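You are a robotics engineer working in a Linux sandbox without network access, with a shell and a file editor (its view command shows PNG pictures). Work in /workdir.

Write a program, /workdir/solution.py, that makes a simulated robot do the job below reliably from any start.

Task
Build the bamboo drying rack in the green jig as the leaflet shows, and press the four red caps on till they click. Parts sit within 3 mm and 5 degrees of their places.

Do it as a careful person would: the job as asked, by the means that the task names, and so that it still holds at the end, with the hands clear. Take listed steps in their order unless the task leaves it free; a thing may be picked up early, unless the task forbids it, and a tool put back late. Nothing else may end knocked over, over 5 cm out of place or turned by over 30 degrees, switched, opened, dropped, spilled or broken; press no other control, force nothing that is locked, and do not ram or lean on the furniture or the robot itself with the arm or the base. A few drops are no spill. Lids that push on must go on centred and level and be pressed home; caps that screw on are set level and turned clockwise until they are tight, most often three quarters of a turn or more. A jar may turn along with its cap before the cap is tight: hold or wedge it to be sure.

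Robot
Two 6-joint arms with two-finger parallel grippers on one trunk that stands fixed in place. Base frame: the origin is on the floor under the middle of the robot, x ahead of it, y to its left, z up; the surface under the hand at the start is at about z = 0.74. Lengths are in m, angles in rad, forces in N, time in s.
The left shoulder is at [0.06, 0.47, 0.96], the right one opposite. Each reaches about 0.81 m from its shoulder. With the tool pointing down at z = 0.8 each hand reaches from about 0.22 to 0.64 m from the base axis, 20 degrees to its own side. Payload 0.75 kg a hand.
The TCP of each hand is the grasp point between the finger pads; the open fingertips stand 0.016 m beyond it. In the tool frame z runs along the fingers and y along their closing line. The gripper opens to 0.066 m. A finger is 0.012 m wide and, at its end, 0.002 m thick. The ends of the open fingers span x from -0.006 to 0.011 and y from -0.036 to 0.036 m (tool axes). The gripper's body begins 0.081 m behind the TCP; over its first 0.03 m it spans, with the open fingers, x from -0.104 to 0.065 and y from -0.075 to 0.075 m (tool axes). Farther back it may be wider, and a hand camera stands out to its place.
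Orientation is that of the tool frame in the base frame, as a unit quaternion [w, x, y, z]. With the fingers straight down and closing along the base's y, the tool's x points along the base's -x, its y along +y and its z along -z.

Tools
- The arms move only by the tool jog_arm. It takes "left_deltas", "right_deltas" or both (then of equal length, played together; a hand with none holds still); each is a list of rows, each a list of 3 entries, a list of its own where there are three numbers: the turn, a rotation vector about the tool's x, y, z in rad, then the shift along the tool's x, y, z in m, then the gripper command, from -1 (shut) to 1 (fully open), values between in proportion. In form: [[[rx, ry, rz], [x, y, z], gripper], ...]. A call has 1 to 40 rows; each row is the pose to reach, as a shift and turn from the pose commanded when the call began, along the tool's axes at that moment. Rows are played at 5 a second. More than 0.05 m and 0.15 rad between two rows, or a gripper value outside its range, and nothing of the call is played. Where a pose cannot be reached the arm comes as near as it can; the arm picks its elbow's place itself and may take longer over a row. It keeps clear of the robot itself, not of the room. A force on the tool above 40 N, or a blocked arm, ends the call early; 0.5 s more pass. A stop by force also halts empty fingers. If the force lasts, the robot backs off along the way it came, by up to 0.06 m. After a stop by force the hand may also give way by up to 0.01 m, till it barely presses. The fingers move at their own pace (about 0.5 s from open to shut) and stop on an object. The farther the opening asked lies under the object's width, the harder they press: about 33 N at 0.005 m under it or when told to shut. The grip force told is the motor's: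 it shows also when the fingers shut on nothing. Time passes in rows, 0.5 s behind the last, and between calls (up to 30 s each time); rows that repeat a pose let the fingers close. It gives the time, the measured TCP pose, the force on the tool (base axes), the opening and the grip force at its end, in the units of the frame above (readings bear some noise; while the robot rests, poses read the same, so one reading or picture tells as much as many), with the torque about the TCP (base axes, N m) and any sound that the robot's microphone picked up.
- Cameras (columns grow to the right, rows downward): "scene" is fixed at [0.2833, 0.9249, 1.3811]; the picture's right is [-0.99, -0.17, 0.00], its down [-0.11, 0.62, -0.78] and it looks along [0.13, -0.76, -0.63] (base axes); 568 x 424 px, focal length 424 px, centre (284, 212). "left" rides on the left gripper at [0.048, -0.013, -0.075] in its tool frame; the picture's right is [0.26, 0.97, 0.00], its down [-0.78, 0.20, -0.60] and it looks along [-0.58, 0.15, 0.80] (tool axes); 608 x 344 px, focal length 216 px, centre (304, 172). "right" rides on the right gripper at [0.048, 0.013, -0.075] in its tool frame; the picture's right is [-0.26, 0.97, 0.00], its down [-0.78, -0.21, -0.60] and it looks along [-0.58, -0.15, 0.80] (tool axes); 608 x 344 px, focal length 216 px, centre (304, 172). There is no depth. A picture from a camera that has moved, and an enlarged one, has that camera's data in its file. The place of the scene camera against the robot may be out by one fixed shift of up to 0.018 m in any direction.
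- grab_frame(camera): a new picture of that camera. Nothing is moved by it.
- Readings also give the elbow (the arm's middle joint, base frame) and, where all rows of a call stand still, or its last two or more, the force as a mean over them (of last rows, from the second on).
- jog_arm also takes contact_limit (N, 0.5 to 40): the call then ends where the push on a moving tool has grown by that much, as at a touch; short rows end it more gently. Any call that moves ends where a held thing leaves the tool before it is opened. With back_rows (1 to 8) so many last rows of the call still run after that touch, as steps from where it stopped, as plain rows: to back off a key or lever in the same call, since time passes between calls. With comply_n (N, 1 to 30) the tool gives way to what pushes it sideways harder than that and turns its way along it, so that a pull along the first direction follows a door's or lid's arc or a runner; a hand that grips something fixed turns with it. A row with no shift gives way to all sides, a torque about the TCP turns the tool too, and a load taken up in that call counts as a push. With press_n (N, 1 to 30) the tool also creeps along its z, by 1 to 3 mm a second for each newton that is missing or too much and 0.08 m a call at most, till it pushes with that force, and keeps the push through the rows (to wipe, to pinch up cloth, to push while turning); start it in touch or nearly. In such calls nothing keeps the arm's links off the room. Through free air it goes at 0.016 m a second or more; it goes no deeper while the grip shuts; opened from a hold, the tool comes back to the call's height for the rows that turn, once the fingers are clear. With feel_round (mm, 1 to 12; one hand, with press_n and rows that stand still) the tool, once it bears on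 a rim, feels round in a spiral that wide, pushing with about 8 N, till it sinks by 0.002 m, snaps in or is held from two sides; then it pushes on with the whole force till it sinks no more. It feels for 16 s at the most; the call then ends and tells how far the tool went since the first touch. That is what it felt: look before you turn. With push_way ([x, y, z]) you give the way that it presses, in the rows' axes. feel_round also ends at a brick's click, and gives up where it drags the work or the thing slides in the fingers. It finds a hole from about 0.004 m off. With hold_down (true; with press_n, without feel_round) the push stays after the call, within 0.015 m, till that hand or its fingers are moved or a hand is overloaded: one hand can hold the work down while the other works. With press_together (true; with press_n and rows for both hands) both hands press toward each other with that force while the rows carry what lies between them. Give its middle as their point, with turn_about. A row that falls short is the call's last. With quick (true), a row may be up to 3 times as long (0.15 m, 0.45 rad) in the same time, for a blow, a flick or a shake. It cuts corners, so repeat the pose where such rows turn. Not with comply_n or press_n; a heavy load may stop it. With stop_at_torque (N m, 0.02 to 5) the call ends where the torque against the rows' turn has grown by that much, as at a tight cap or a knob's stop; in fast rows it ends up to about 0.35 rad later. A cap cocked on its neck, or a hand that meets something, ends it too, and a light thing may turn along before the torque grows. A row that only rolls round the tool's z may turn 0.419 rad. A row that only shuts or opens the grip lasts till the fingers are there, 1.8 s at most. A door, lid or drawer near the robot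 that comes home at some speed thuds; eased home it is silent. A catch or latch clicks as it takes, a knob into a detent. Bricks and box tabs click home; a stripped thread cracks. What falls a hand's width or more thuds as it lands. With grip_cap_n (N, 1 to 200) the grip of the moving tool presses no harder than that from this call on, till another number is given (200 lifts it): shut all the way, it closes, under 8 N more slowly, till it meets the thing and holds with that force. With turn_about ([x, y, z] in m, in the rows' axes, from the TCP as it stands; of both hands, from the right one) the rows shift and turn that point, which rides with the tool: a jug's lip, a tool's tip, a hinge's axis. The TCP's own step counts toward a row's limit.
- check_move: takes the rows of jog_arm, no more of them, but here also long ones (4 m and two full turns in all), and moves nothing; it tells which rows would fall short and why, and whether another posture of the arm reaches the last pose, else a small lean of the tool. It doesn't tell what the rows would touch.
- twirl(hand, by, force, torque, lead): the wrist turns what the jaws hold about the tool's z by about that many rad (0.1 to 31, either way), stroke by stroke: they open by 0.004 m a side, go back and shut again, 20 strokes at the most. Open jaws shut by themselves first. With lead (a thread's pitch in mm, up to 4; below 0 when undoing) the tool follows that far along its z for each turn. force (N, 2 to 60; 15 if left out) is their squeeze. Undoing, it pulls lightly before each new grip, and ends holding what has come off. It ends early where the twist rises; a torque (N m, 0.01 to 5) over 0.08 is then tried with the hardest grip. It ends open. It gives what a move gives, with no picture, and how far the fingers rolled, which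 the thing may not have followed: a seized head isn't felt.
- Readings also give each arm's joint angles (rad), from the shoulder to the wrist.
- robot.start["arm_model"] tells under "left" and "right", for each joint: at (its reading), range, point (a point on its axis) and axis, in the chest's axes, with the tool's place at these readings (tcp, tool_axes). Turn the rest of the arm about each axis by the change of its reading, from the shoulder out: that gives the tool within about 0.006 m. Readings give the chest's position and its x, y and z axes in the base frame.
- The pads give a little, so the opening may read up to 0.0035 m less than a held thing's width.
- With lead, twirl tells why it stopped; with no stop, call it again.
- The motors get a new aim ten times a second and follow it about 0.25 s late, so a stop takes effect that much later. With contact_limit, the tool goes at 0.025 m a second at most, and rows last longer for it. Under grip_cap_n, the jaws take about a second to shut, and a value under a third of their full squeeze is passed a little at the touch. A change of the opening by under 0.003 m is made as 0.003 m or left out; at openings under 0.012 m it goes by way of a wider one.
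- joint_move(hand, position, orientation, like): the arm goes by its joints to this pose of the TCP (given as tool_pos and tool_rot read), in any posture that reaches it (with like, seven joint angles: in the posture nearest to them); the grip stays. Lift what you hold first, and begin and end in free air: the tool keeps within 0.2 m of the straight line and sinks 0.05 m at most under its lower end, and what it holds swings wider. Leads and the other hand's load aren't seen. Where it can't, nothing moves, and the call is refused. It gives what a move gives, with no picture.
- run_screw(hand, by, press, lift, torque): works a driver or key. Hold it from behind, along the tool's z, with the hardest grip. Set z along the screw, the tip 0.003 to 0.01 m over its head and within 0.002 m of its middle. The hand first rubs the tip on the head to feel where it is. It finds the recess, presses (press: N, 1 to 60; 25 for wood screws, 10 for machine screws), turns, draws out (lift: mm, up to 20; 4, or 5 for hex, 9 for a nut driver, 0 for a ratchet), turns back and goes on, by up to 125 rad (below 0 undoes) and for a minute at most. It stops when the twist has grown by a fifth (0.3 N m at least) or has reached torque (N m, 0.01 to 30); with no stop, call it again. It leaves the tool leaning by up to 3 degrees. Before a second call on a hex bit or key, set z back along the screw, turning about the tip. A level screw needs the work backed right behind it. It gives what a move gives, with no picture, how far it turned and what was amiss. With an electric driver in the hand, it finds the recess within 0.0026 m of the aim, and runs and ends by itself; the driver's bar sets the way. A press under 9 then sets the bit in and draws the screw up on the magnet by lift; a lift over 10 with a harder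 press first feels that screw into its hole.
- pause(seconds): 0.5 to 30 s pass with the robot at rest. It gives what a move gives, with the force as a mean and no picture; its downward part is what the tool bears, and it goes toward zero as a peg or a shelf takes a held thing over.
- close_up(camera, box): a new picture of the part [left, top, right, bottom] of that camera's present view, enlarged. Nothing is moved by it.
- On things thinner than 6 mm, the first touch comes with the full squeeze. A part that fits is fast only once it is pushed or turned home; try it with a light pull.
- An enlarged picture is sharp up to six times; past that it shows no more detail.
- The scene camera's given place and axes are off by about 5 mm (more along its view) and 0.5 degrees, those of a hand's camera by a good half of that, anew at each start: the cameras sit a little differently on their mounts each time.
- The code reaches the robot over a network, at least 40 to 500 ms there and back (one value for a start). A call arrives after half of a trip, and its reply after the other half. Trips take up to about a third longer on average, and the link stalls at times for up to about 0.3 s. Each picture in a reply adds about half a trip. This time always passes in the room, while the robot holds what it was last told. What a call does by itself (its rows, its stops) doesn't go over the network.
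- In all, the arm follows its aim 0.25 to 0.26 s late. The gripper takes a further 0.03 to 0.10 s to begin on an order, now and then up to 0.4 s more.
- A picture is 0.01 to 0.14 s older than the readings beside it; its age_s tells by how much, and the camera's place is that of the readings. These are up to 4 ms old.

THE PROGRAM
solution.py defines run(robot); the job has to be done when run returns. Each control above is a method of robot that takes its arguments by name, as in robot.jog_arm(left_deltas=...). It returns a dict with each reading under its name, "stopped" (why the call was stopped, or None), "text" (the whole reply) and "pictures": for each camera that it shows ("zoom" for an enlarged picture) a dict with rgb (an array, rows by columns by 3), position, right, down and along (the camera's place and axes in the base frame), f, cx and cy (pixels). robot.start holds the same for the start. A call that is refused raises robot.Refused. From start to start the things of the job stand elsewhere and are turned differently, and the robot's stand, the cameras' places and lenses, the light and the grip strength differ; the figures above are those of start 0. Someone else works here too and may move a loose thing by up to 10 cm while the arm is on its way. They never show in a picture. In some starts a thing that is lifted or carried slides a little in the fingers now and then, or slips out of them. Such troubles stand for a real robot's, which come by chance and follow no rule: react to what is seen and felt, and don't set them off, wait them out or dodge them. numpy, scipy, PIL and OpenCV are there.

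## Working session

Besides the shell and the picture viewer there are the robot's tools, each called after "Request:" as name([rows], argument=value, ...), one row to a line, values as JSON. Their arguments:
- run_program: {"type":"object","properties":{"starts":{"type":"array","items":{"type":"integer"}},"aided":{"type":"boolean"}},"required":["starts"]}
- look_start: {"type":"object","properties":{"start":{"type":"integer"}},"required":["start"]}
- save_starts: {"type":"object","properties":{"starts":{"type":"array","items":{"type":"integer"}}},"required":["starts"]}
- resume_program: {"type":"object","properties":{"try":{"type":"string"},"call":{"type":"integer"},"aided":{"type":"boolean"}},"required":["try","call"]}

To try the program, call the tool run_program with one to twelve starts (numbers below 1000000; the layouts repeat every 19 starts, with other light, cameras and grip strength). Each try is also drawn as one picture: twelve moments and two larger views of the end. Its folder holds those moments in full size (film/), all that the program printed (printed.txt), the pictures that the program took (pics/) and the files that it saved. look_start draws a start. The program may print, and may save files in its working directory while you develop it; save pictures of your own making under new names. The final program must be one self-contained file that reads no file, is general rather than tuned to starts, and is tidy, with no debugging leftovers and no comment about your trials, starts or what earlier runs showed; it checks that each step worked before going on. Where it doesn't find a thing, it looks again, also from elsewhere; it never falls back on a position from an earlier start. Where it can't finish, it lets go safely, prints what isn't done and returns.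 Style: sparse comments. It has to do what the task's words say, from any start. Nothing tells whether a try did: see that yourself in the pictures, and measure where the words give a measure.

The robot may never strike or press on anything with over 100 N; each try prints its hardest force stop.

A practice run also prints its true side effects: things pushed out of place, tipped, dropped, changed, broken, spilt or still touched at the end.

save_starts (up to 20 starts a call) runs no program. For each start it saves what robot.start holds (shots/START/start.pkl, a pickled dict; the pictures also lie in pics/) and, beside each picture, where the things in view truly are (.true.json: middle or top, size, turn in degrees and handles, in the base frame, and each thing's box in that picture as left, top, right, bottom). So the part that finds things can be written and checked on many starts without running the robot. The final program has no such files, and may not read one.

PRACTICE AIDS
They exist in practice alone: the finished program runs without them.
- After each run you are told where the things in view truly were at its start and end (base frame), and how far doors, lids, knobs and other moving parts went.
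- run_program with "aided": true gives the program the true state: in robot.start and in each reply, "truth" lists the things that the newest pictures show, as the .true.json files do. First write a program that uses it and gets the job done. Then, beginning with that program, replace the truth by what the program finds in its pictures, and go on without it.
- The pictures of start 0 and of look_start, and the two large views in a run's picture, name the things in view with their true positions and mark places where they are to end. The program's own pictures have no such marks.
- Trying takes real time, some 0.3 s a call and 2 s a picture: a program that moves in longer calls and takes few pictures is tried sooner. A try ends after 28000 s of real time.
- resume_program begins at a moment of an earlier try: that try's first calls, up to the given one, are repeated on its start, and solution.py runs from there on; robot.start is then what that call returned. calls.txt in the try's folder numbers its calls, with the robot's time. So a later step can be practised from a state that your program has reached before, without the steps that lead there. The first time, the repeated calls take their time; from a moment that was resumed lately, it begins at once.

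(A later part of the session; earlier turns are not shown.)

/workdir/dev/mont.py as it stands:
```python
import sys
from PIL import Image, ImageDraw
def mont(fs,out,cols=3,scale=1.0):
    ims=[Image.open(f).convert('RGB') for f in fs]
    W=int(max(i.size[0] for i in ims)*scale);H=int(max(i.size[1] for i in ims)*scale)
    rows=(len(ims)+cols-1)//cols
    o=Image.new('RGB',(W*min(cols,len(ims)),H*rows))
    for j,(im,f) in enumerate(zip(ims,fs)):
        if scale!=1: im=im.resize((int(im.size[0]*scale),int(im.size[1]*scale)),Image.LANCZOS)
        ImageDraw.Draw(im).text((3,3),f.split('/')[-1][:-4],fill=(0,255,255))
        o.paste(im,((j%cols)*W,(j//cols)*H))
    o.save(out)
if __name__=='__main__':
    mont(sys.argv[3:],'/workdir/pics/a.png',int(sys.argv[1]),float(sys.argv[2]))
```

View /workdir/pics/a.png

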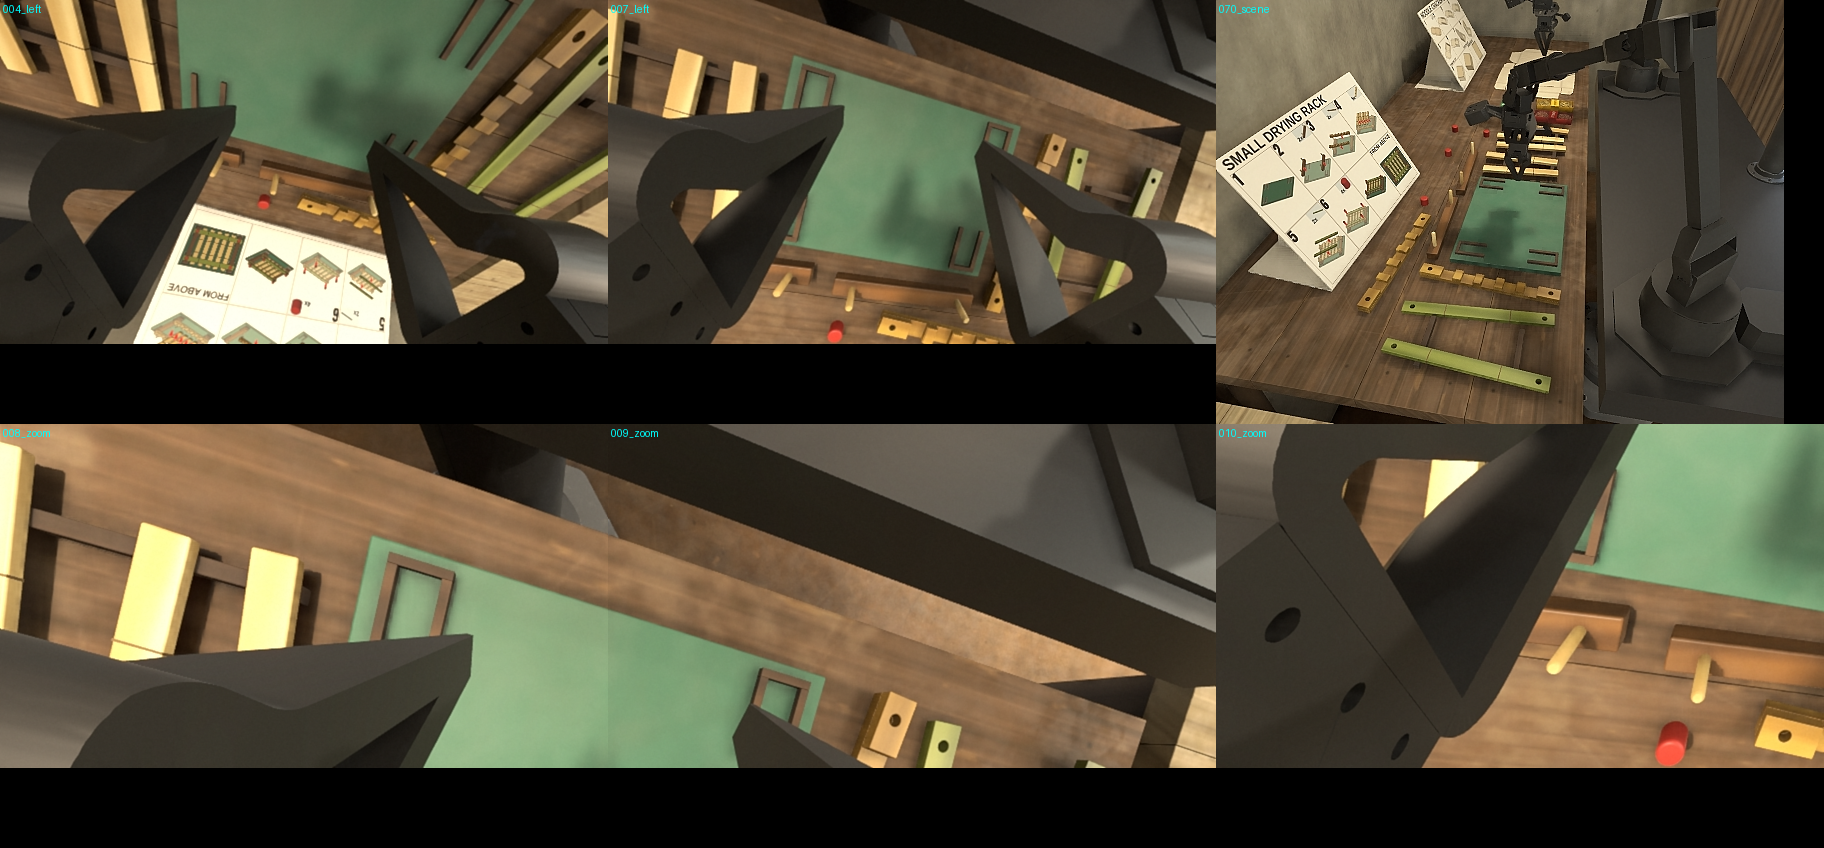

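```bash
cd /workdir; df -h . | tail -1; python -c "
import importlib
for m in ['numpy','scipy','cv2','PIL','torch','sklearn','matplotlib','mujoco','numba']:
    try: print(m, importlib.import_module(m).__version__)
    except Exception as e: print(m,'-')
"
cat > dev/k0.py <<'E'
import numpy as np, cv2
np.set_printoptions(precision=4,suppress=True,linewidth=200)
def rot(v): return cv2.Rodrigues(np.asarray(v,float))[0]
def rvec(R): return cv2.Rodrigues(np.ascontiguousarray(R,float))[0].ravel()
def Rx(a): return rot([a,0,0])
def Ry(a): return rot([0,a,0])
def Rz(a): return rot([0,0,a])
def pose(R=None,p=(0,0,0)):
    T=np.eye(4); T[:3,3]=p
    if R is not None: T[:3,:3]=R
    return T
def inv(T): return pose(T[:3,:3].T,-T[:3,:3].T@T[:3,3])
def q2R(q):
    w,x,y,z=np.array(q)/np.linalg.norm(q)
    return np.array([[1-2*(y*y+z*z),2*(x*y-w*z),2*(x*z+w*y)],[2*(x*y+w*z),1-2*(x*x+z*z),2*(y*z-w*x)],[2*(x*z-w*y),2*(y*z+w*x),1-2*(x*x+y*y)]])
DOWN=np.diag([-1.,1,-1])
IDX=[0,1,3,4,5,6]
def ortho(R):
    u,_,v=np.linalg.svd(R); return u@v
class Kin:
    def __init__(s,start,h):
        m=start['arm_model'][h]
        c=np.array(start['chest position']); A=np.array(start['chest axes']).T
        s.q0=np.array(m['at'])[IDX]; s.lim=np.array(m['range'])[IDX]
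        s.pt=np.array(m['point'])[IDX]@A.T+c; s.ax=np.array(m['axis'])[IDX]@A.T
        s.ax/=np.linalg.norm(s.ax,axis=1)[:,None]
        s.T0=pose(ortho(A@np.array(m['tool_axes']).T),A@m['tcp']+c)
    def fk(s,q,full=False):
        T=np.eye(4); P=[];A=[]
        for i in range(6):
            P.append(T[:3,:3]@s.pt[i]+T[:3,3]); A.append(T[:3,:3]@s.ax[i])
            R=rot(s.ax[i]*(q[i]-s.q0[i])); T=T@pose(R,s.pt[i]-R@s.pt[i])
        T=T@s.T0
        if not full: return T
        P=np.array(P);A=np.array(A)
        return T,np.vstack([np.cross(A,T[:3,3]-P).T,A.T]),P,A
    def ik(s,T,q):
        q=np.array(q,float)
        for _ in range(40):
            F,J,_,_=s.fk(q,True)
            e=np.r_[T[:3,3]-F[:3,3],rvec(T[:3,:3]@F[:3,:3].T)]
            if np.abs(e).max()<1e-6: break
            d=np.linalg.solve(J.T@J+1e-6*np.eye(6),J.T@e); q+=d*min(1,0.4/np.abs(d).max())
        return q,np.abs(e).max()<1e-4 and (q>s.lim[:,0]).all() and (q<s.lim[:,1]).all()
E
cat > dev/e2.py <<'E'
import pickle
def run(robot):
    s=robot.start; log=[]
    K={h:Kin(s,h) for h in('left','right')}
    cmd={h:pose(q2R(s[h+'_tool_rot']),s[h+'_tool_pos']) for h in K}
    st={'r':s}
    def move(h,T,g=1,hold=1):
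        D=inv(cmd[h])@T; rv=rvec(D[:3,:3]); d=D[:3,3]
        n=int(max(1,np.ceil(np.linalg.norm(d)/0.035),np.ceil(np.linalg.norm(rv)/0.13)))
        rows=[[(rv*i/n).tolist(),(d*i/n).tolist(),g] for i in range(1,n+1)]
        r=robot.jog_arm(**{h+'_deltas':rows+[rows[-1]]*hold}); cmd[h]=T; st['r']=r
        if r['stopped']: print(r['stopped'])
    def shot(h,box=None,tag=''):
        r=robot.grab_frame(camera=h) if box is None else robot.close_up(camera=h,box=box)
        log.append(dict(h=h,tag=tag,pic=list(r['pictures'].values())[0],r={k:v for k,v in st['r'].items() if k not in('pictures','text','arm_model')},cmd=cmd.get(h)))
    move('right',pose(DOWN,[0.3,-0.4,1.05]))
    move('left',pose(DOWN,[0.3,0.5,1.1]))
    shot('scene')
    rng=np.random.default_rng(1)
    J=np.array([0.37,0.15,0.75]); n=0
    q=K['left'].q0
    while n<30:
        yaw=rng.uniform(-2.0,0.6); lean=rng.uniform(-0.6,0.4)
        R=Rz(yaw)@Ry(-lean)@Rx(rng.uniform(-.15,.15))@DOWN
        v=R@np.array([-0.25,rng.uniform(-.1,.1),0.95]); 
        c=J-v*rng.uniform(0.27,0.38); p=c-R@[0.048,-0.013,-0.075]
        T=pose(R,p)
        q2,ok=K['left'].ik(T,K['left'].q0)
        if not ok or p[2]<0.9 or q2[2]<0.5 or p[0]>0.5 or p[0]<0.2: continue
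        move('left',T); shot('left',tag='cal'); n+=1
    pickle.dump(dict(start={k:v for k,v in s.items() if k!='pictures'},log=log),open('log.pkl','wb'))
E
cat dev/k0.py dev/e2.py > solution.py
```

```text
/dev/vda        252G  1.4G   80G   2% /
numpy 2.3.5
scipy 1.16.1
cv2 4.12.0
PIL 12.3.0
torch -
sklearn -
matplotlib -
mujoco 3.10.0
numba -
```

Request:
run_program(starts=[0,2])

```text
start 0: the program ran to its end; ended at 78 s after 63 calls; force stops 0; side effects: none; picture: runs/005_start0/film.png
truly, at the start (base frame, m): dowelled foot middle [0.515, 0.218, 0.767], turned 1.0 degrees; notched rail middle [0.383, 0.369, 0.748], turned -5.0 degrees; green cover strip middle [0.389, 0.441, 0.744], turned 4.0 degrees; dowelled foot middle [0.513, -0.012, 0.767], turned 2.0 degrees; notched rail middle [0.581, 0.332, 0.748], turned -97.0 degrees; green cover strip middle [0.388, 0.553, 0.756], turned -5.0 degrees; bamboo slat middle [0.373, -0.027, 0.756], turned 3.0 degrees; bamboo slat middle [0.378, -0.089, 0.756], turned -2.0 degrees; bamboo slat middle [0.359, -0.16, 0.756], turned 3.0 degrees; bamboo slat middle [0.367, -0.209, 0.756], turned 1.0 degrees; bamboo slat middle [0.355, -0.275, 0.756], turned -5.0 degrees; dowel cap middle [0.587, 0.136, 0.749], turned 10.0 degrees; dowel cap middle [0.504, -0.227, 0.749], turned -56.0 degrees; dowel cap middle [0.589, -0.096, 0.749], turned -69.0 degrees; dowel cap middle [0.606, -0.239, 0.749], turned -107.0 degrees; red cracker pack middle [0.31, -0.375, 0.75], turned -2.0 degrees
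truly, at the end (base frame, m): dowelled foot middle [0.515, 0.218, 0.767], turned 1.0 degrees; notched rail middle [0.383, 0.369, 0.748], turned -5.0 degrees; green cover strip middle [0.389, 0.441, 0.744], turned 4.0 degrees; dowelled foot middle [0.513, -0.012, 0.767], turned 2.0 degrees; notched rail middle [0.581, 0.332, 0.748], turned -97.0 degrees; green cover strip middle [0.388, 0.553, 0.756], turned -5.0 degrees; bamboo slat middle [0.373, -0.027, 0.756], turned 3.0 degrees; bamboo slat middle [0.378, -0.089, 0.756], turned -2.0 degrees; bamboo slat middle [0.359, -0.16, 0.756], turned 3.0 degrees; bamboo slat middle [0.367, -0.209, 0.756], turned 1.0 degrees; bamboo slat middle [0.355, -0.275, 0.756], turned -5.0 degrees; dowel cap middle [0.587, 0.136, 0.749], turned 10.0 degrees; dowel cap middle [0.504, -0.227, 0.749], turned -56.0 degrees; dowel cap middle [0.589, -0.096, 0.749], turned -69.0 degrees; dowel cap middle [0.606, -0.239, 0.749], turned -107.0 degrees; red cracker pack middle [0.31, -0.375, 0.75], turned -2.0 degrees

start 2: the program ran to its end; ended at 82 s after 63 calls; force stops 0; side effects: none; picture: runs/005_start2/film.png
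truly, at the start (base frame, m): dowelled foot middle [0.599, 0.233, 0.767], turned 171.0 degrees; notched rail middle [0.468, 0.417, 0.748], turned -5.0 degrees; green cover strip middle [0.435, 0.537, 0.756], turned 0.0 degrees; dowelled foot middle [0.682, -0.181, 0.767], turned 3.0 degrees; notched rail middle [0.409, 0.479, 0.748], turned -4.0 degrees; green cover strip middle [0.436, 0.579, 0.756], turned -1.0 degrees; bamboo slat middle [0.422, 0.023, 0.756], turned -4.0 degrees; bamboo slat middle [0.416, -0.039, 0.756], turned 1.0 degrees; bamboo slat middle [0.385, -0.092, 0.756], turned 2.0 degrees; bamboo slat middle [0.424, -0.154, 0.756], turned 6.0 degrees; bamboo slat middle [0.424, -0.212, 0.756], turned -4.0 degrees; dowel cap middle [0.62, 0.076, 0.749], turned -52.0 degrees; dowel cap middle [0.452, -0.287, 0.749], turned 157.0 degrees; dowel cap middle [0.559, -0.191, 0.749], turned -11.0 degrees; dowel cap middle [0.574, 0.101, 0.749], turned 41.0 degrees; red cracker pack middle [0.36, -0.325, 0.75], turned -2.0 degrees
truly, at the end (base frame, m): dowelled foot middle [0.599, 0.233, 0.767], turned 171.0 degrees; notched rail middle [0.468, 0.417, 0.748], turned -5.0 degrees; green cover strip middle [0.435, 0.537, 0.756], turned 0.0 degrees; dowelled foot middle [0.682, -0.181, 0.767], turned 3.0 degrees; notched rail middle [0.409, 0.479, 0.748], turned -4.0 degrees; green cover strip middle [0.436, 0.579, 0.756], turned -1.0 degrees; bamboo slat middle [0.422, 0.023, 0.756], turned -4.0 degrees; bamboo slat middle [0.416, -0.039, 0.756], turned 1.0 degrees; bamboo slat middle [0.385, -0.092, 0.756], turned 2.0 degrees; bamboo slat middle [0.424, -0.154, 0.756], turned 6.0 degrees; bamboo slat middle [0.424, -0.212, 0.756], turned -4.0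 degrees; dowel cap middle [0.62, 0.076, 0.749], turned -52.0 degrees; dowel cap middle [0.452, -0.287, 0.749], turned 157.0 degrees; dowel cap middle [0.559, -0.191, 0.749], turned -11.0 degrees; dowel cap middle [0.574, 0.101, 0.749], turned 41.0 degrees; yellow cracker pack middle [0.36, -0.415, 0.75], turned 2.0 degrees
```

```bash
cd /workdir; ls runs; cd runs/005_start0/pics; python /workdir/dev/mont.py 4 0.75 $(ls *left.png | sed -n 2,17p)
```

```text
002_start0
003_start9
004_start0
005_start0
005_start2
```

View /workdir/pics/a.png

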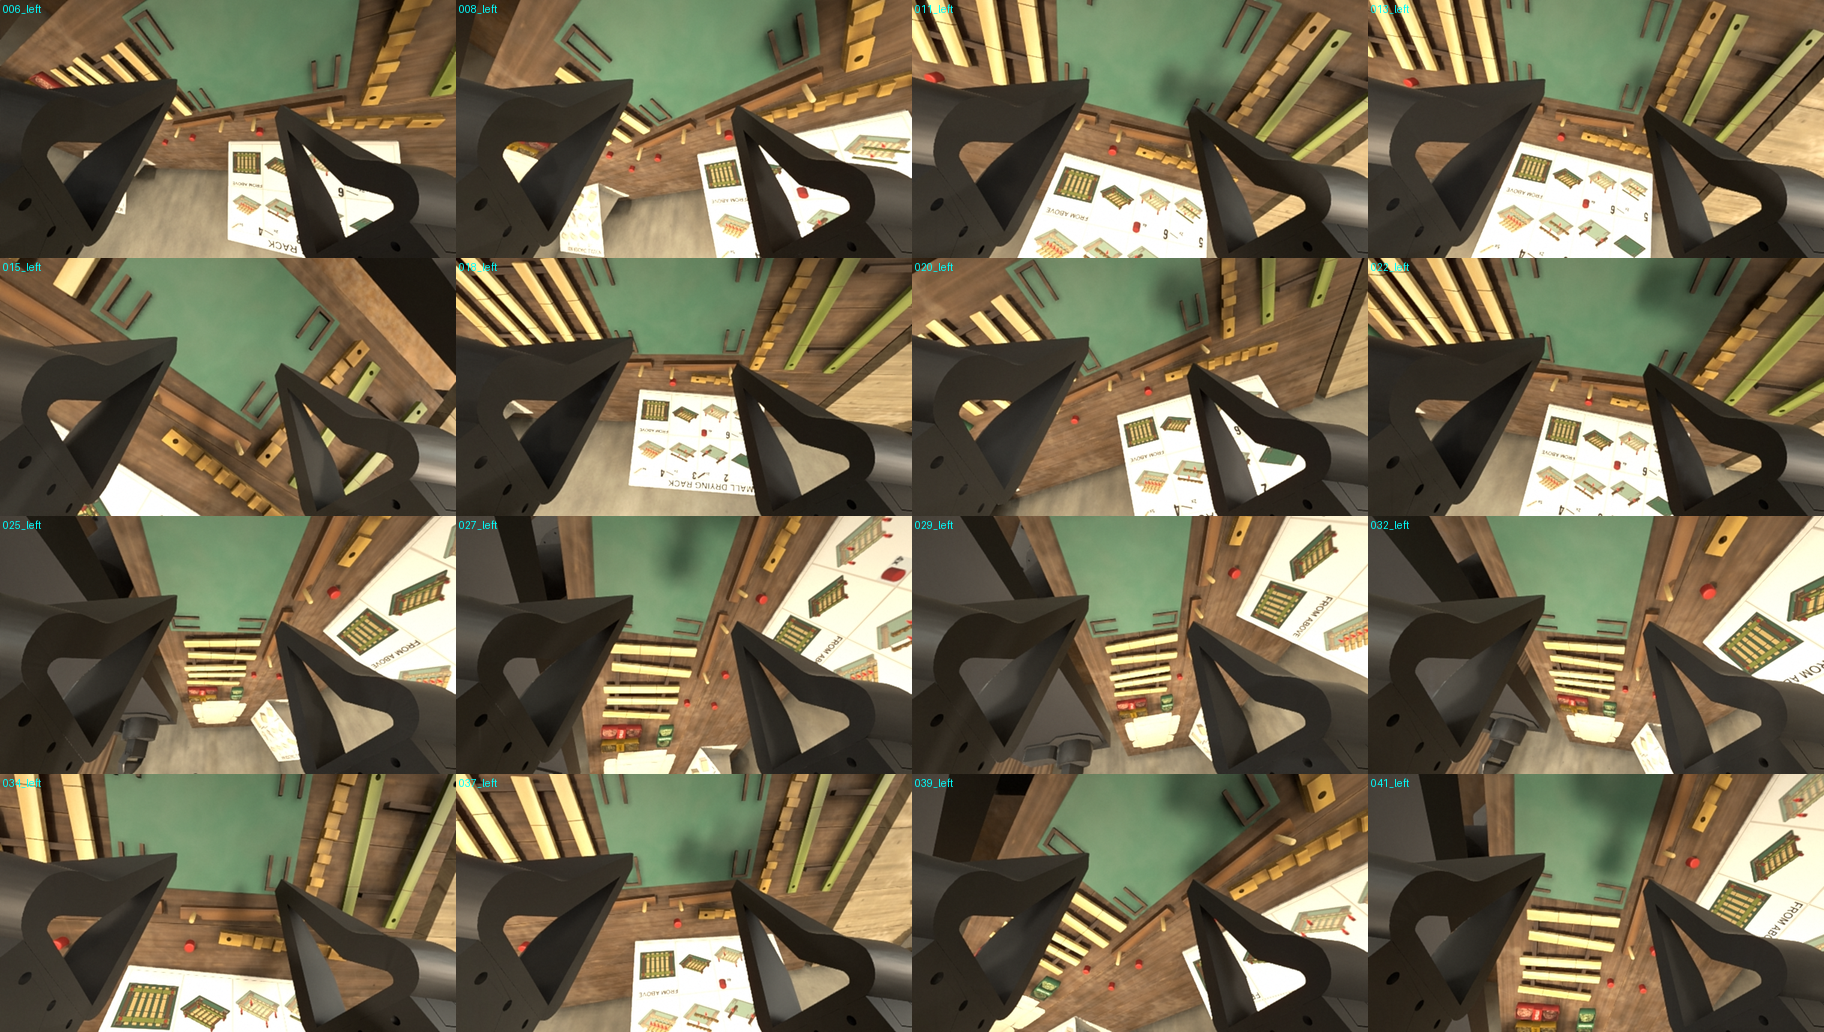

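```bash
cd /workdir; cat > dev/e3.py <<'E'
import pickle
def run(robot):
    s=robot.start; log=[]
    K={h:Kin(s,h) for h in('left','right')}
    cmd={h:pose(q2R(s[h+'_tool_rot']),s[h+'_tool_pos']) for h in K}
    st={'r':s}
    def move(h,T,g=1,hold=1):
        D=inv(cmd[h])@T; rv=rvec(D[:3,:3]); d=D[:3,3]
        n=int(max(1,np.ceil(np.linalg.norm(d)/0.035),np.ceil(np.linalg.norm(rv)/0.13)))
        rows=[[(rv*i/n).tolist(),(d*i/n).tolist(),g] for i in range(1,n+1)]
        r=robot.jog_arm(**{h+'_deltas':rows+[rows[-1]]*hold}); cmd[h]=T; st['r']=r
        if r['stopped']: print(r['stopped'])
    def shot(h,box=None,tag=''):
        r=robot.grab_frame(camera=h) if box is None else robot.close_up(camera=h,box=box)
        log.append(dict(h=h,tag=tag,pic=list(r['pictures'].values())[0],r={k:v for k,v in st['r'].items() if k not in('pictures','text','arm_model')},cmd=cmd.get(h)))
    sc=s['pictures']['scene']
    def zoom(p,size,tag):
        d=np.array(p)-sc['position']; z=d@sc['along']; u=sc['cx']+sc['f']*(d@sc['right'])/z; v=sc['cy']+sc['f']*(d@sc['down'])/z
        w=sc['f']*size/z/2
        shot('scene',[int(max(0,u-w)),int(max(0,v-w*.746)),int(min(568,u+w)),int(min(424,v+w*.746))],tag)
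    move('right',pose(DOWN,[0.25,-0.5,1.05]))
    move('left',pose(DOWN,[0.25,0.6,1.1]))
    shot('scene')
    zoom([0.405,0.1,0.75],0.42,'jig')
    for sx in(-1,1):
        for sy in(-1,1): zoom([0.405+sx*.08,0.1+sy*.125,0.75],0.16,'pocket')
    for t in s['truth']:
        if t['name'] in('dowelled foot','notched rail'): zoom(t['centre'],0.32,t['name'])
    zoom([0.74,0.1,0.88],0.55,'leaflet')
    for g in(1,0.2,-0.3,-1):
        move('left',cmd['left'],g,4); shot('left',tag='f%s'%g);
        move('right',cmd['right'],g,4); shot('right',tag='f%s'%g)
        print(st['r']['left_finger_gap'],st['r']['right_finger_gap'])
    for yaw in (0,-np.pi/2):
      for g in(1,-0.2):
        move('left',pose(Rz(yaw)@DOWN,[0.40,0.1,0.83]),g,3); zoom([0.4,0.1,0.9],0.33,'hand')
    pickle.dump(dict(start={k:v for k,v in s.items() if k!='pictures'},log=log),open('log.pkl','wb'))
E
cat dev/k0.py dev/e3.py > solution.py
```

```text
(no output)
```

Request:
run_program(starts=[1,9], aided=true)

```text
start 1: the program ran to its end; ended at 42 s after 37 calls; force stops 0; side effects: none; picture: runs/006_start1/film.png
truly, at the start (base frame, m): dowelled foot middle [0.644, 0.194, 0.767], turned -27.0 degrees; notched rail middle [0.428, 0.322, 0.748], turned -1.0 degrees; green cover strip middle [0.435, 0.437, 0.756], turned 0.0 degrees; dowelled foot middle [0.591, -0.06, 0.767], turned -33.0 degrees; notched rail middle [0.498, 0.378, 0.748], turned 3.0 degrees; green cover strip middle [0.537, 0.509, 0.755], turned -8.0 degrees; bamboo slat middle [0.392, -0.093, 0.756], turned 4.0 degrees; bamboo slat middle [0.405, -0.143, 0.756], turned 1.0 degrees; bamboo slat middle [0.366, -0.195, 0.756], turned -2.0 degrees; bamboo slat middle [0.401, -0.249, 0.756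], turned 7.0 degrees; bamboo slat middle [0.405, -0.308, 0.756], turned -1.0 degrees; dowel cap middle [0.527, -0.181, 0.749], turned 7.0 degrees; dowel cap middle [0.583, -0.253, 0.749], turned -42.0 degrees; dowel cap middle [0.55, -0.296, 0.749], turned -140.0 degrees; dowel cap middle [0.643, -0.18, 0.749], turned -42.0 degrees; red cracker pack middle [0.36, -0.425, 0.75], turned -2.0 degrees
truly, at the end (base frame, m): dowelled foot middle [0.644, 0.194, 0.767], turned -27.0 degrees; notched rail middle [0.428, 0.322, 0.748], turned -1.0 degrees; green cover strip middle [0.435, 0.437, 0.756], turned 0.0 degrees; dowelled foot middle [0.591, -0.06, 0.767], turned -33.0 degrees; notched rail middle [0.498, 0.378, 0.748], turned 3.0 degrees; green cover strip middle [0.537, 0.509, 0.755], turned -8.0 degrees; bamboo slat middle [0.392, -0.093, 0.756], turned 4.0 degrees; bamboo slat middle [0.405, -0.143, 0.756], turned 1.0 degrees; bamboo slat middle [0.366, -0.195, 0.756], turned -2.0 degrees; bamboo slat middle [0.401, -0.249, 0.756], turned 7.0 degrees; bamboo slat middle [0.405, -0.308, 0.756], turned -1.0 degrees; dowel cap middle [0.527, -0.181, 0.749], turned 7.0 degrees; dowel cap middle [0.583, -0.253, 0.749], turned -42.0 degrees; dowel cap middle [0.55, -0.296, 0.749], turned -140.0 degrees; dowel cap middle [0.643, -0.18, 0.749], turned -42.0 degrees; yellow cracker pack middle [0.36, -0.515, 0.75], turned 2.0 degrees
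0.0661 0.0661
0.04 0.04
0.023 0.023
0.0 0.0

start 9: the program ran to its end; ended at 37 s after 37 calls; force stops 0; side effects: none; picture: runs/006_start9/film.png
truly, at the start (base frame, m): dowelled foot middle [0.618, 0.14, 0.767], turned 21.0 degrees; notched rail middle [0.494, 0.33, 0.748], turned -1.0 degrees; green cover strip middle [0.435, 0.437, 0.756], turned 0.0 degrees; dowelled foot middle [0.618, -0.098, 0.767], turned 18.0 degrees; notched rail middle [0.453, 0.39, 0.748], turned 3.0 degrees; green cover strip middle [0.436, 0.485, 0.756], turned 4.0 degrees; bamboo slat middle [0.385, -0.09, 0.756], turned -1.0 degrees; bamboo slat middle [0.408, -0.146, 0.756], turned 1.0 degrees; bamboo slat middle [0.408, -0.201, 0.756], turned 1.0 degrees; bamboo slat middle [0.403, -0.254, 0.756], turned 4.0 degrees; bamboo slat middle [0.463, -0.307, 0.756], turned 4.0 degrees; dowel cap middle [0.666, -0.322, 0.749], turned -45.0 degrees; dowel cap middle [0.543, 0.113, 0.749], turned 81.0 degrees; dowel cap middle [0.544, -0.225, 0.749], turned 40.0 degrees; dowel cap middle [0.626, -0.261, 0.749], turned 19.0 degrees; red cracker pack middle [0.36, -0.425, 0.75], turned -2.0 degrees
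truly, at the end (base frame, m): dowelled foot middle [0.618, 0.14, 0.767], turned 21.0 degrees; notched rail middle [0.494, 0.33, 0.748], turned -1.0 degrees; green cover strip middle [0.435, 0.437, 0.756], turned 0.0 degrees; dowelled foot middle [0.618, -0.098, 0.767], turned 18.0 degrees; notched rail middle [0.453, 0.39, 0.748], turned 3.0 degrees; green cover strip middle [0.436, 0.485, 0.756], turned 4.0 degrees; bamboo slat middle [0.385, -0.09, 0.756], turned -1.0 degrees; bamboo slat middle [0.408, -0.146, 0.756], turned 1.0 degrees; bamboo slat middle [0.408, -0.201, 0.756], turned 1.0 degrees; bamboo slat middle [0.403, -0.254, 0.756], turned 4.0 degrees; bamboo slat middle [0.463, -0.307, 0.756], turned 4.0 degrees; dowel cap middle [0.666, -0.322, 0.749], turned -45.0 degrees; dowel cap middle [0.543, 0.113, 0.749], turned 81.0 degrees; dowel cap middle [0.544, -0.225, 0.749], turned 40.0 degrees; yellow cracker pack middle [0.36, -0.515, 0.75], turned 2.0 degrees; red cracker pack middle [0.36, -0.425, 0.75], turned -2.0 degrees
truly, parts that move: noodle cracker box right front ear turns from 90 (shut) to 0 (open) degrees: -0 at the start, -0 to -0 on the way, -0 at the end
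0.0661 0.0661
0.0399 0.0399
0.0231 0.0231
0.0 0.0
```

```bash
cd /workdir; cat runs/006_start1/printed.txt; cd runs/006_start1/pics; python /workdir/dev/mont.py 3 1 $(ls *zoom.png | sed -n '1p;2p;3p;6p;7p;10p')
```

```text
0.0661 0.0661
0.04 0.04
0.023 0.023
0.0 0.0
```

View /workdir/pics/a.png

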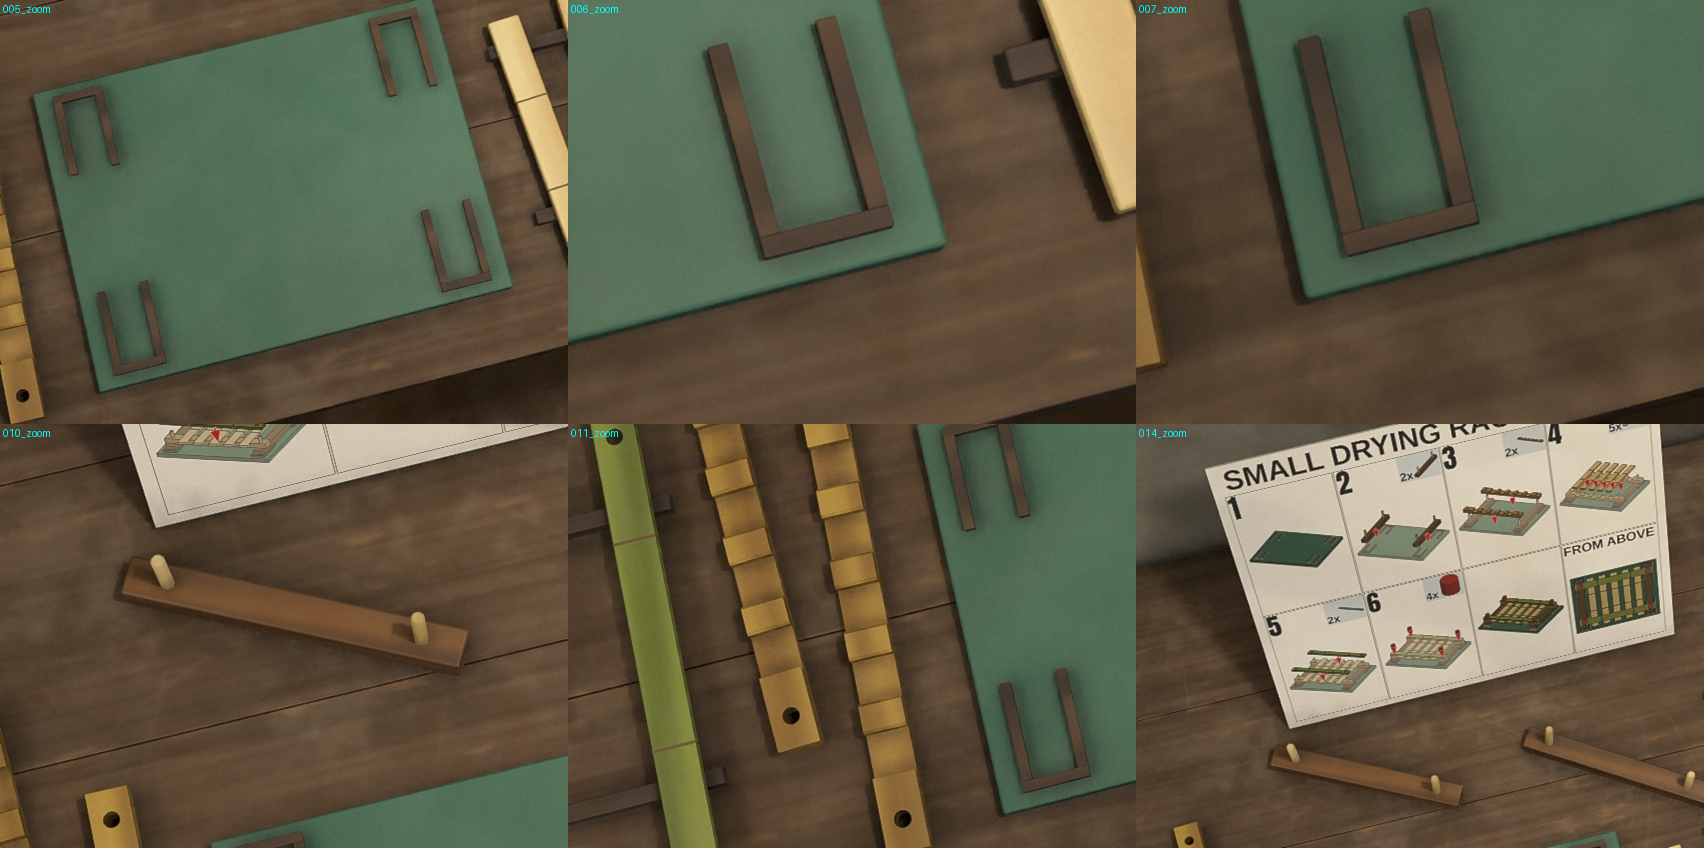

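```bash
cd /workdir/runs/006_start9/pics; ls | grep png | tr '\n' ' '; python /workdir/dev/mont.py 3 1 $(ls *zoom.png | tail -4) $(ls *left.png | sed -n '3p;4p;5p') $(ls *right.png | sed -n '2p;4p')
```

```text
000_left.png 000_right.png 000_scene.png 004_scene.png 005_zoom.png 006_zoom.png 007_zoom.png 008_zoom.png 009_zoom.png 010_zoom.png 011_zoom.png 012_zoom.png 013_zoom.png 014_zoom.png 016_left.png 019_right.png 021_left.png 023_right.png 026_left.png 028_right.png 030_left.png 033_right.png 035_zoom.png 038_zoom.png 040_zoom.png 043_zoom.png 
```

View /workdir/pics/a.png

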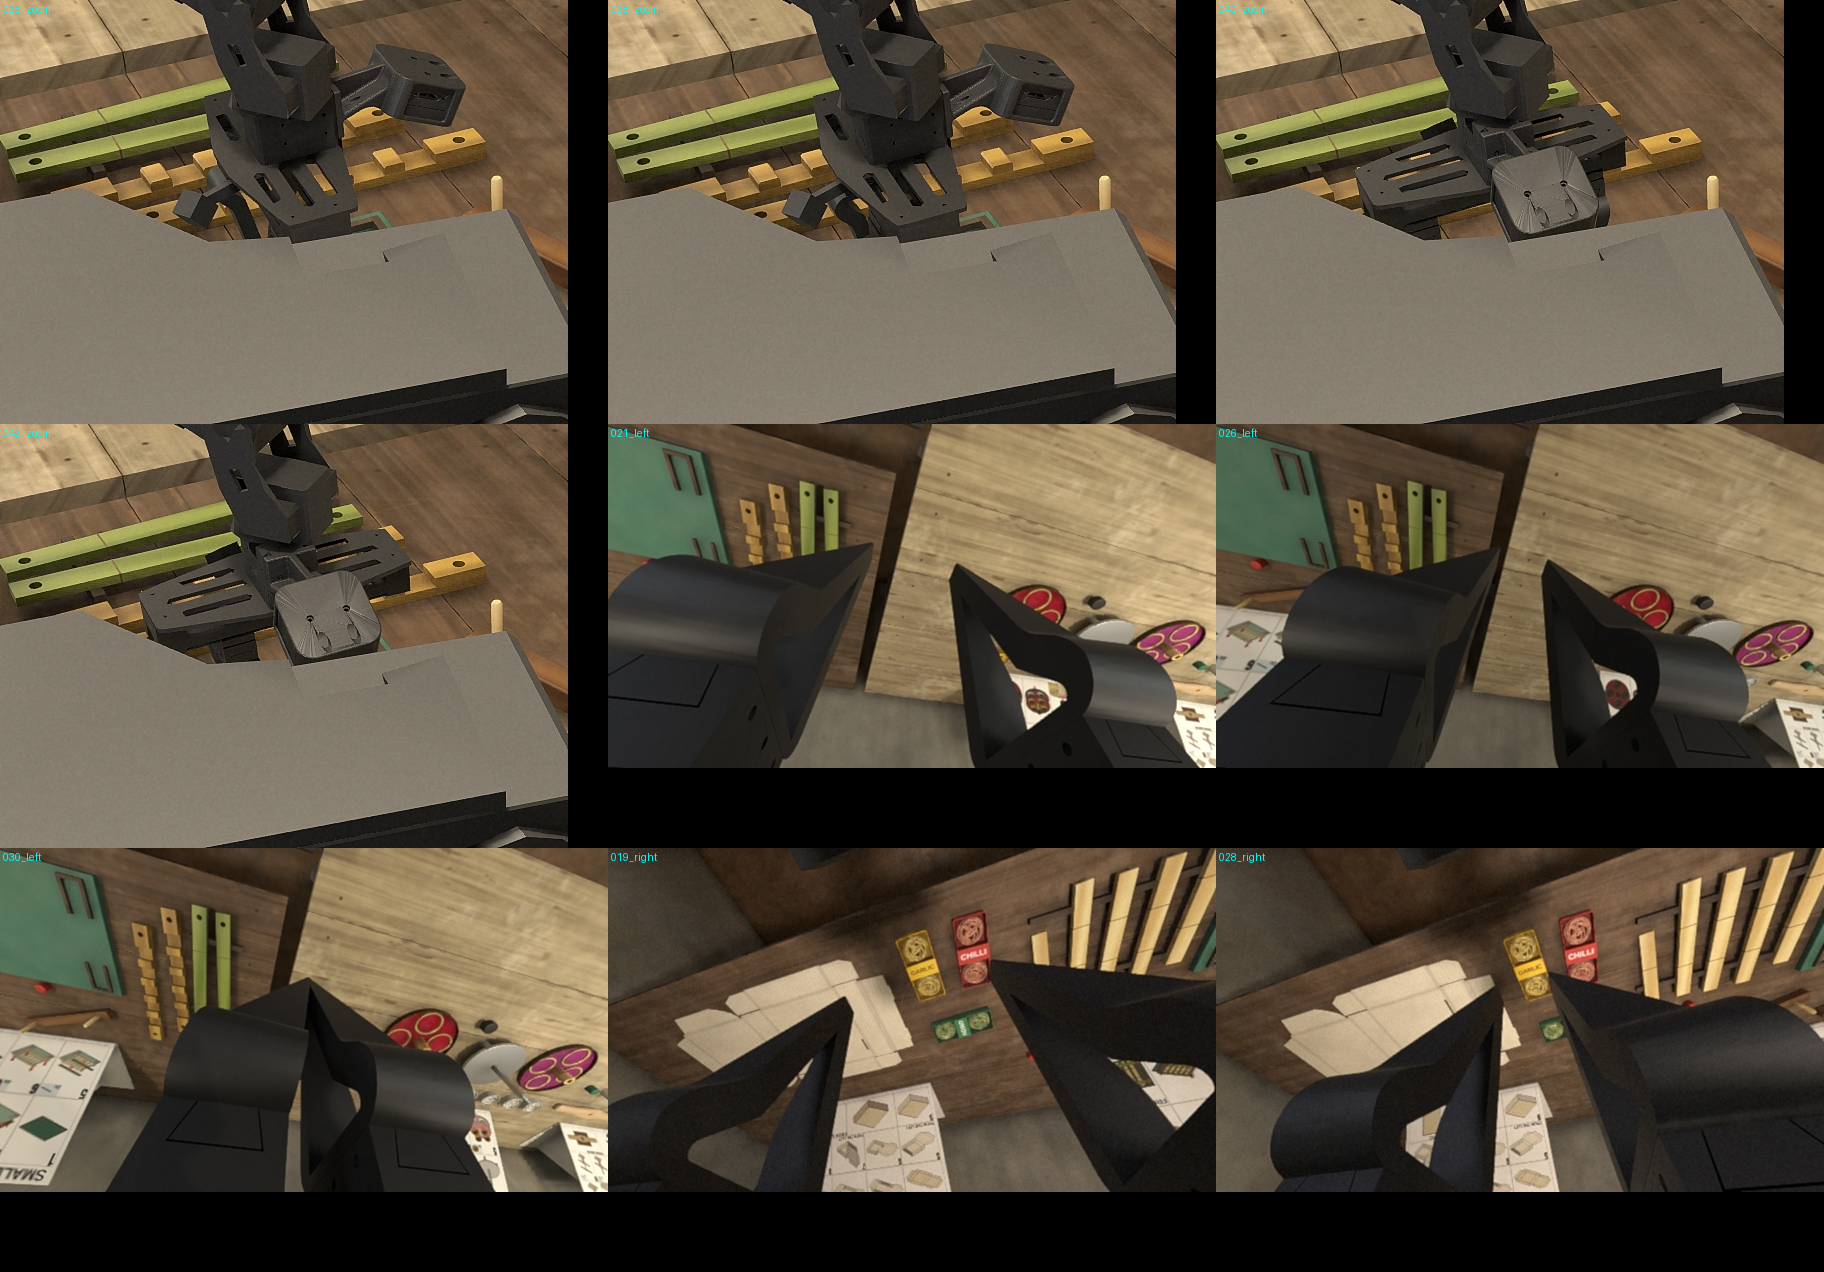

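```bash
cd /workdir; cat > dev/meas.py <<'E'
import pickle,sys; sys.path.insert(0,'/workdir/dev')
from k0 import *
L=pickle.load(open('runs/006_start1/log.pkl','rb'))['log']
def back(p,u,v,z):
    d=p['along']+p['right']*(u-p['cx'])/p['f']+p['down']*(v-p['cy'])/p['f']
    return p['position']+d*(z-p['position'][2])/d[2]
def ortho_(p,c,yaw,z,w,h,res=0.00025):
    X,Y=np.meshgrid((np.arange(int(w/res))-w/res/2)*res,(np.arange(int(h/res))-h/res/2)*res)
    P=np.stack([X,-Y,0*X],-1)@Rz(np.radians(yaw)).T+[c[0],c[1],z]-p['position']
    zz=P@p['along']
    im=cv2.remap(p['rgb'],(p['cx']-.5+p['f']*(P@p['right'])/zz).astype('f4'),(p['cy']-.5+p['f']*(P@p['down'])/zz).astype('f4'),cv2.INTER_CUBIC)
    im=np.clip(im*1.4,0,255).astype('u1')
    for k in range(-20,21):
        x=int(round(w/res/2+k*0.01/res)); cv2.line(im,(x,0),(x,8 if k%5 else 20),(0,255,255),1)
        y=int(round(h/res/2+k*0.01/res)); cv2.line(im,(0,y),(8 if k%5 else 20,y),(0,255,255),1)
    return im
print([l['tag'] for l in L])
o=[ortho_(L[6]['pic'],(0.640,0.194),63,0.758,0.32,0.06,0.0002),ortho_(L[7]['pic'],(0.428,0.322),-1,0.756,0.32,0.06,0.0002),ortho_(L[7]['pic'],(0.435,0.437),0,0.76,0.32,0.04,0.0002),ortho_(L[1]['pic'],(0.405,0.1),90,0.748,0.32,0.11,0.0002)[:0]]
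o.append(np.hstack([ortho_(L[i]['pic'],(0.405+sx*0.08,0.1+sy*0.125),90,0.75,0.08,0.10,0.0002) for i,sx,sy in((2,-1,-1),(3,-1,1),(4,1,-1),(5,1,1))]))
cv2.imwrite('pics/a.png',np.vstack(o)[...,::-1])
E
python dev/meas.py
```

```text
['', 'jig', 'pocket', 'pocket', 'pocket', 'pocket', 'dowelled foot', 'notched rail', 'dowelled foot', 'notched rail', 'leaflet', 'f1', 'f1', 'f0.2', 'f0.2', 'f-0.3', 'f-0.3', 'f-1', 'f-1', 'hand', 'hand', 'hand', 'hand']
```

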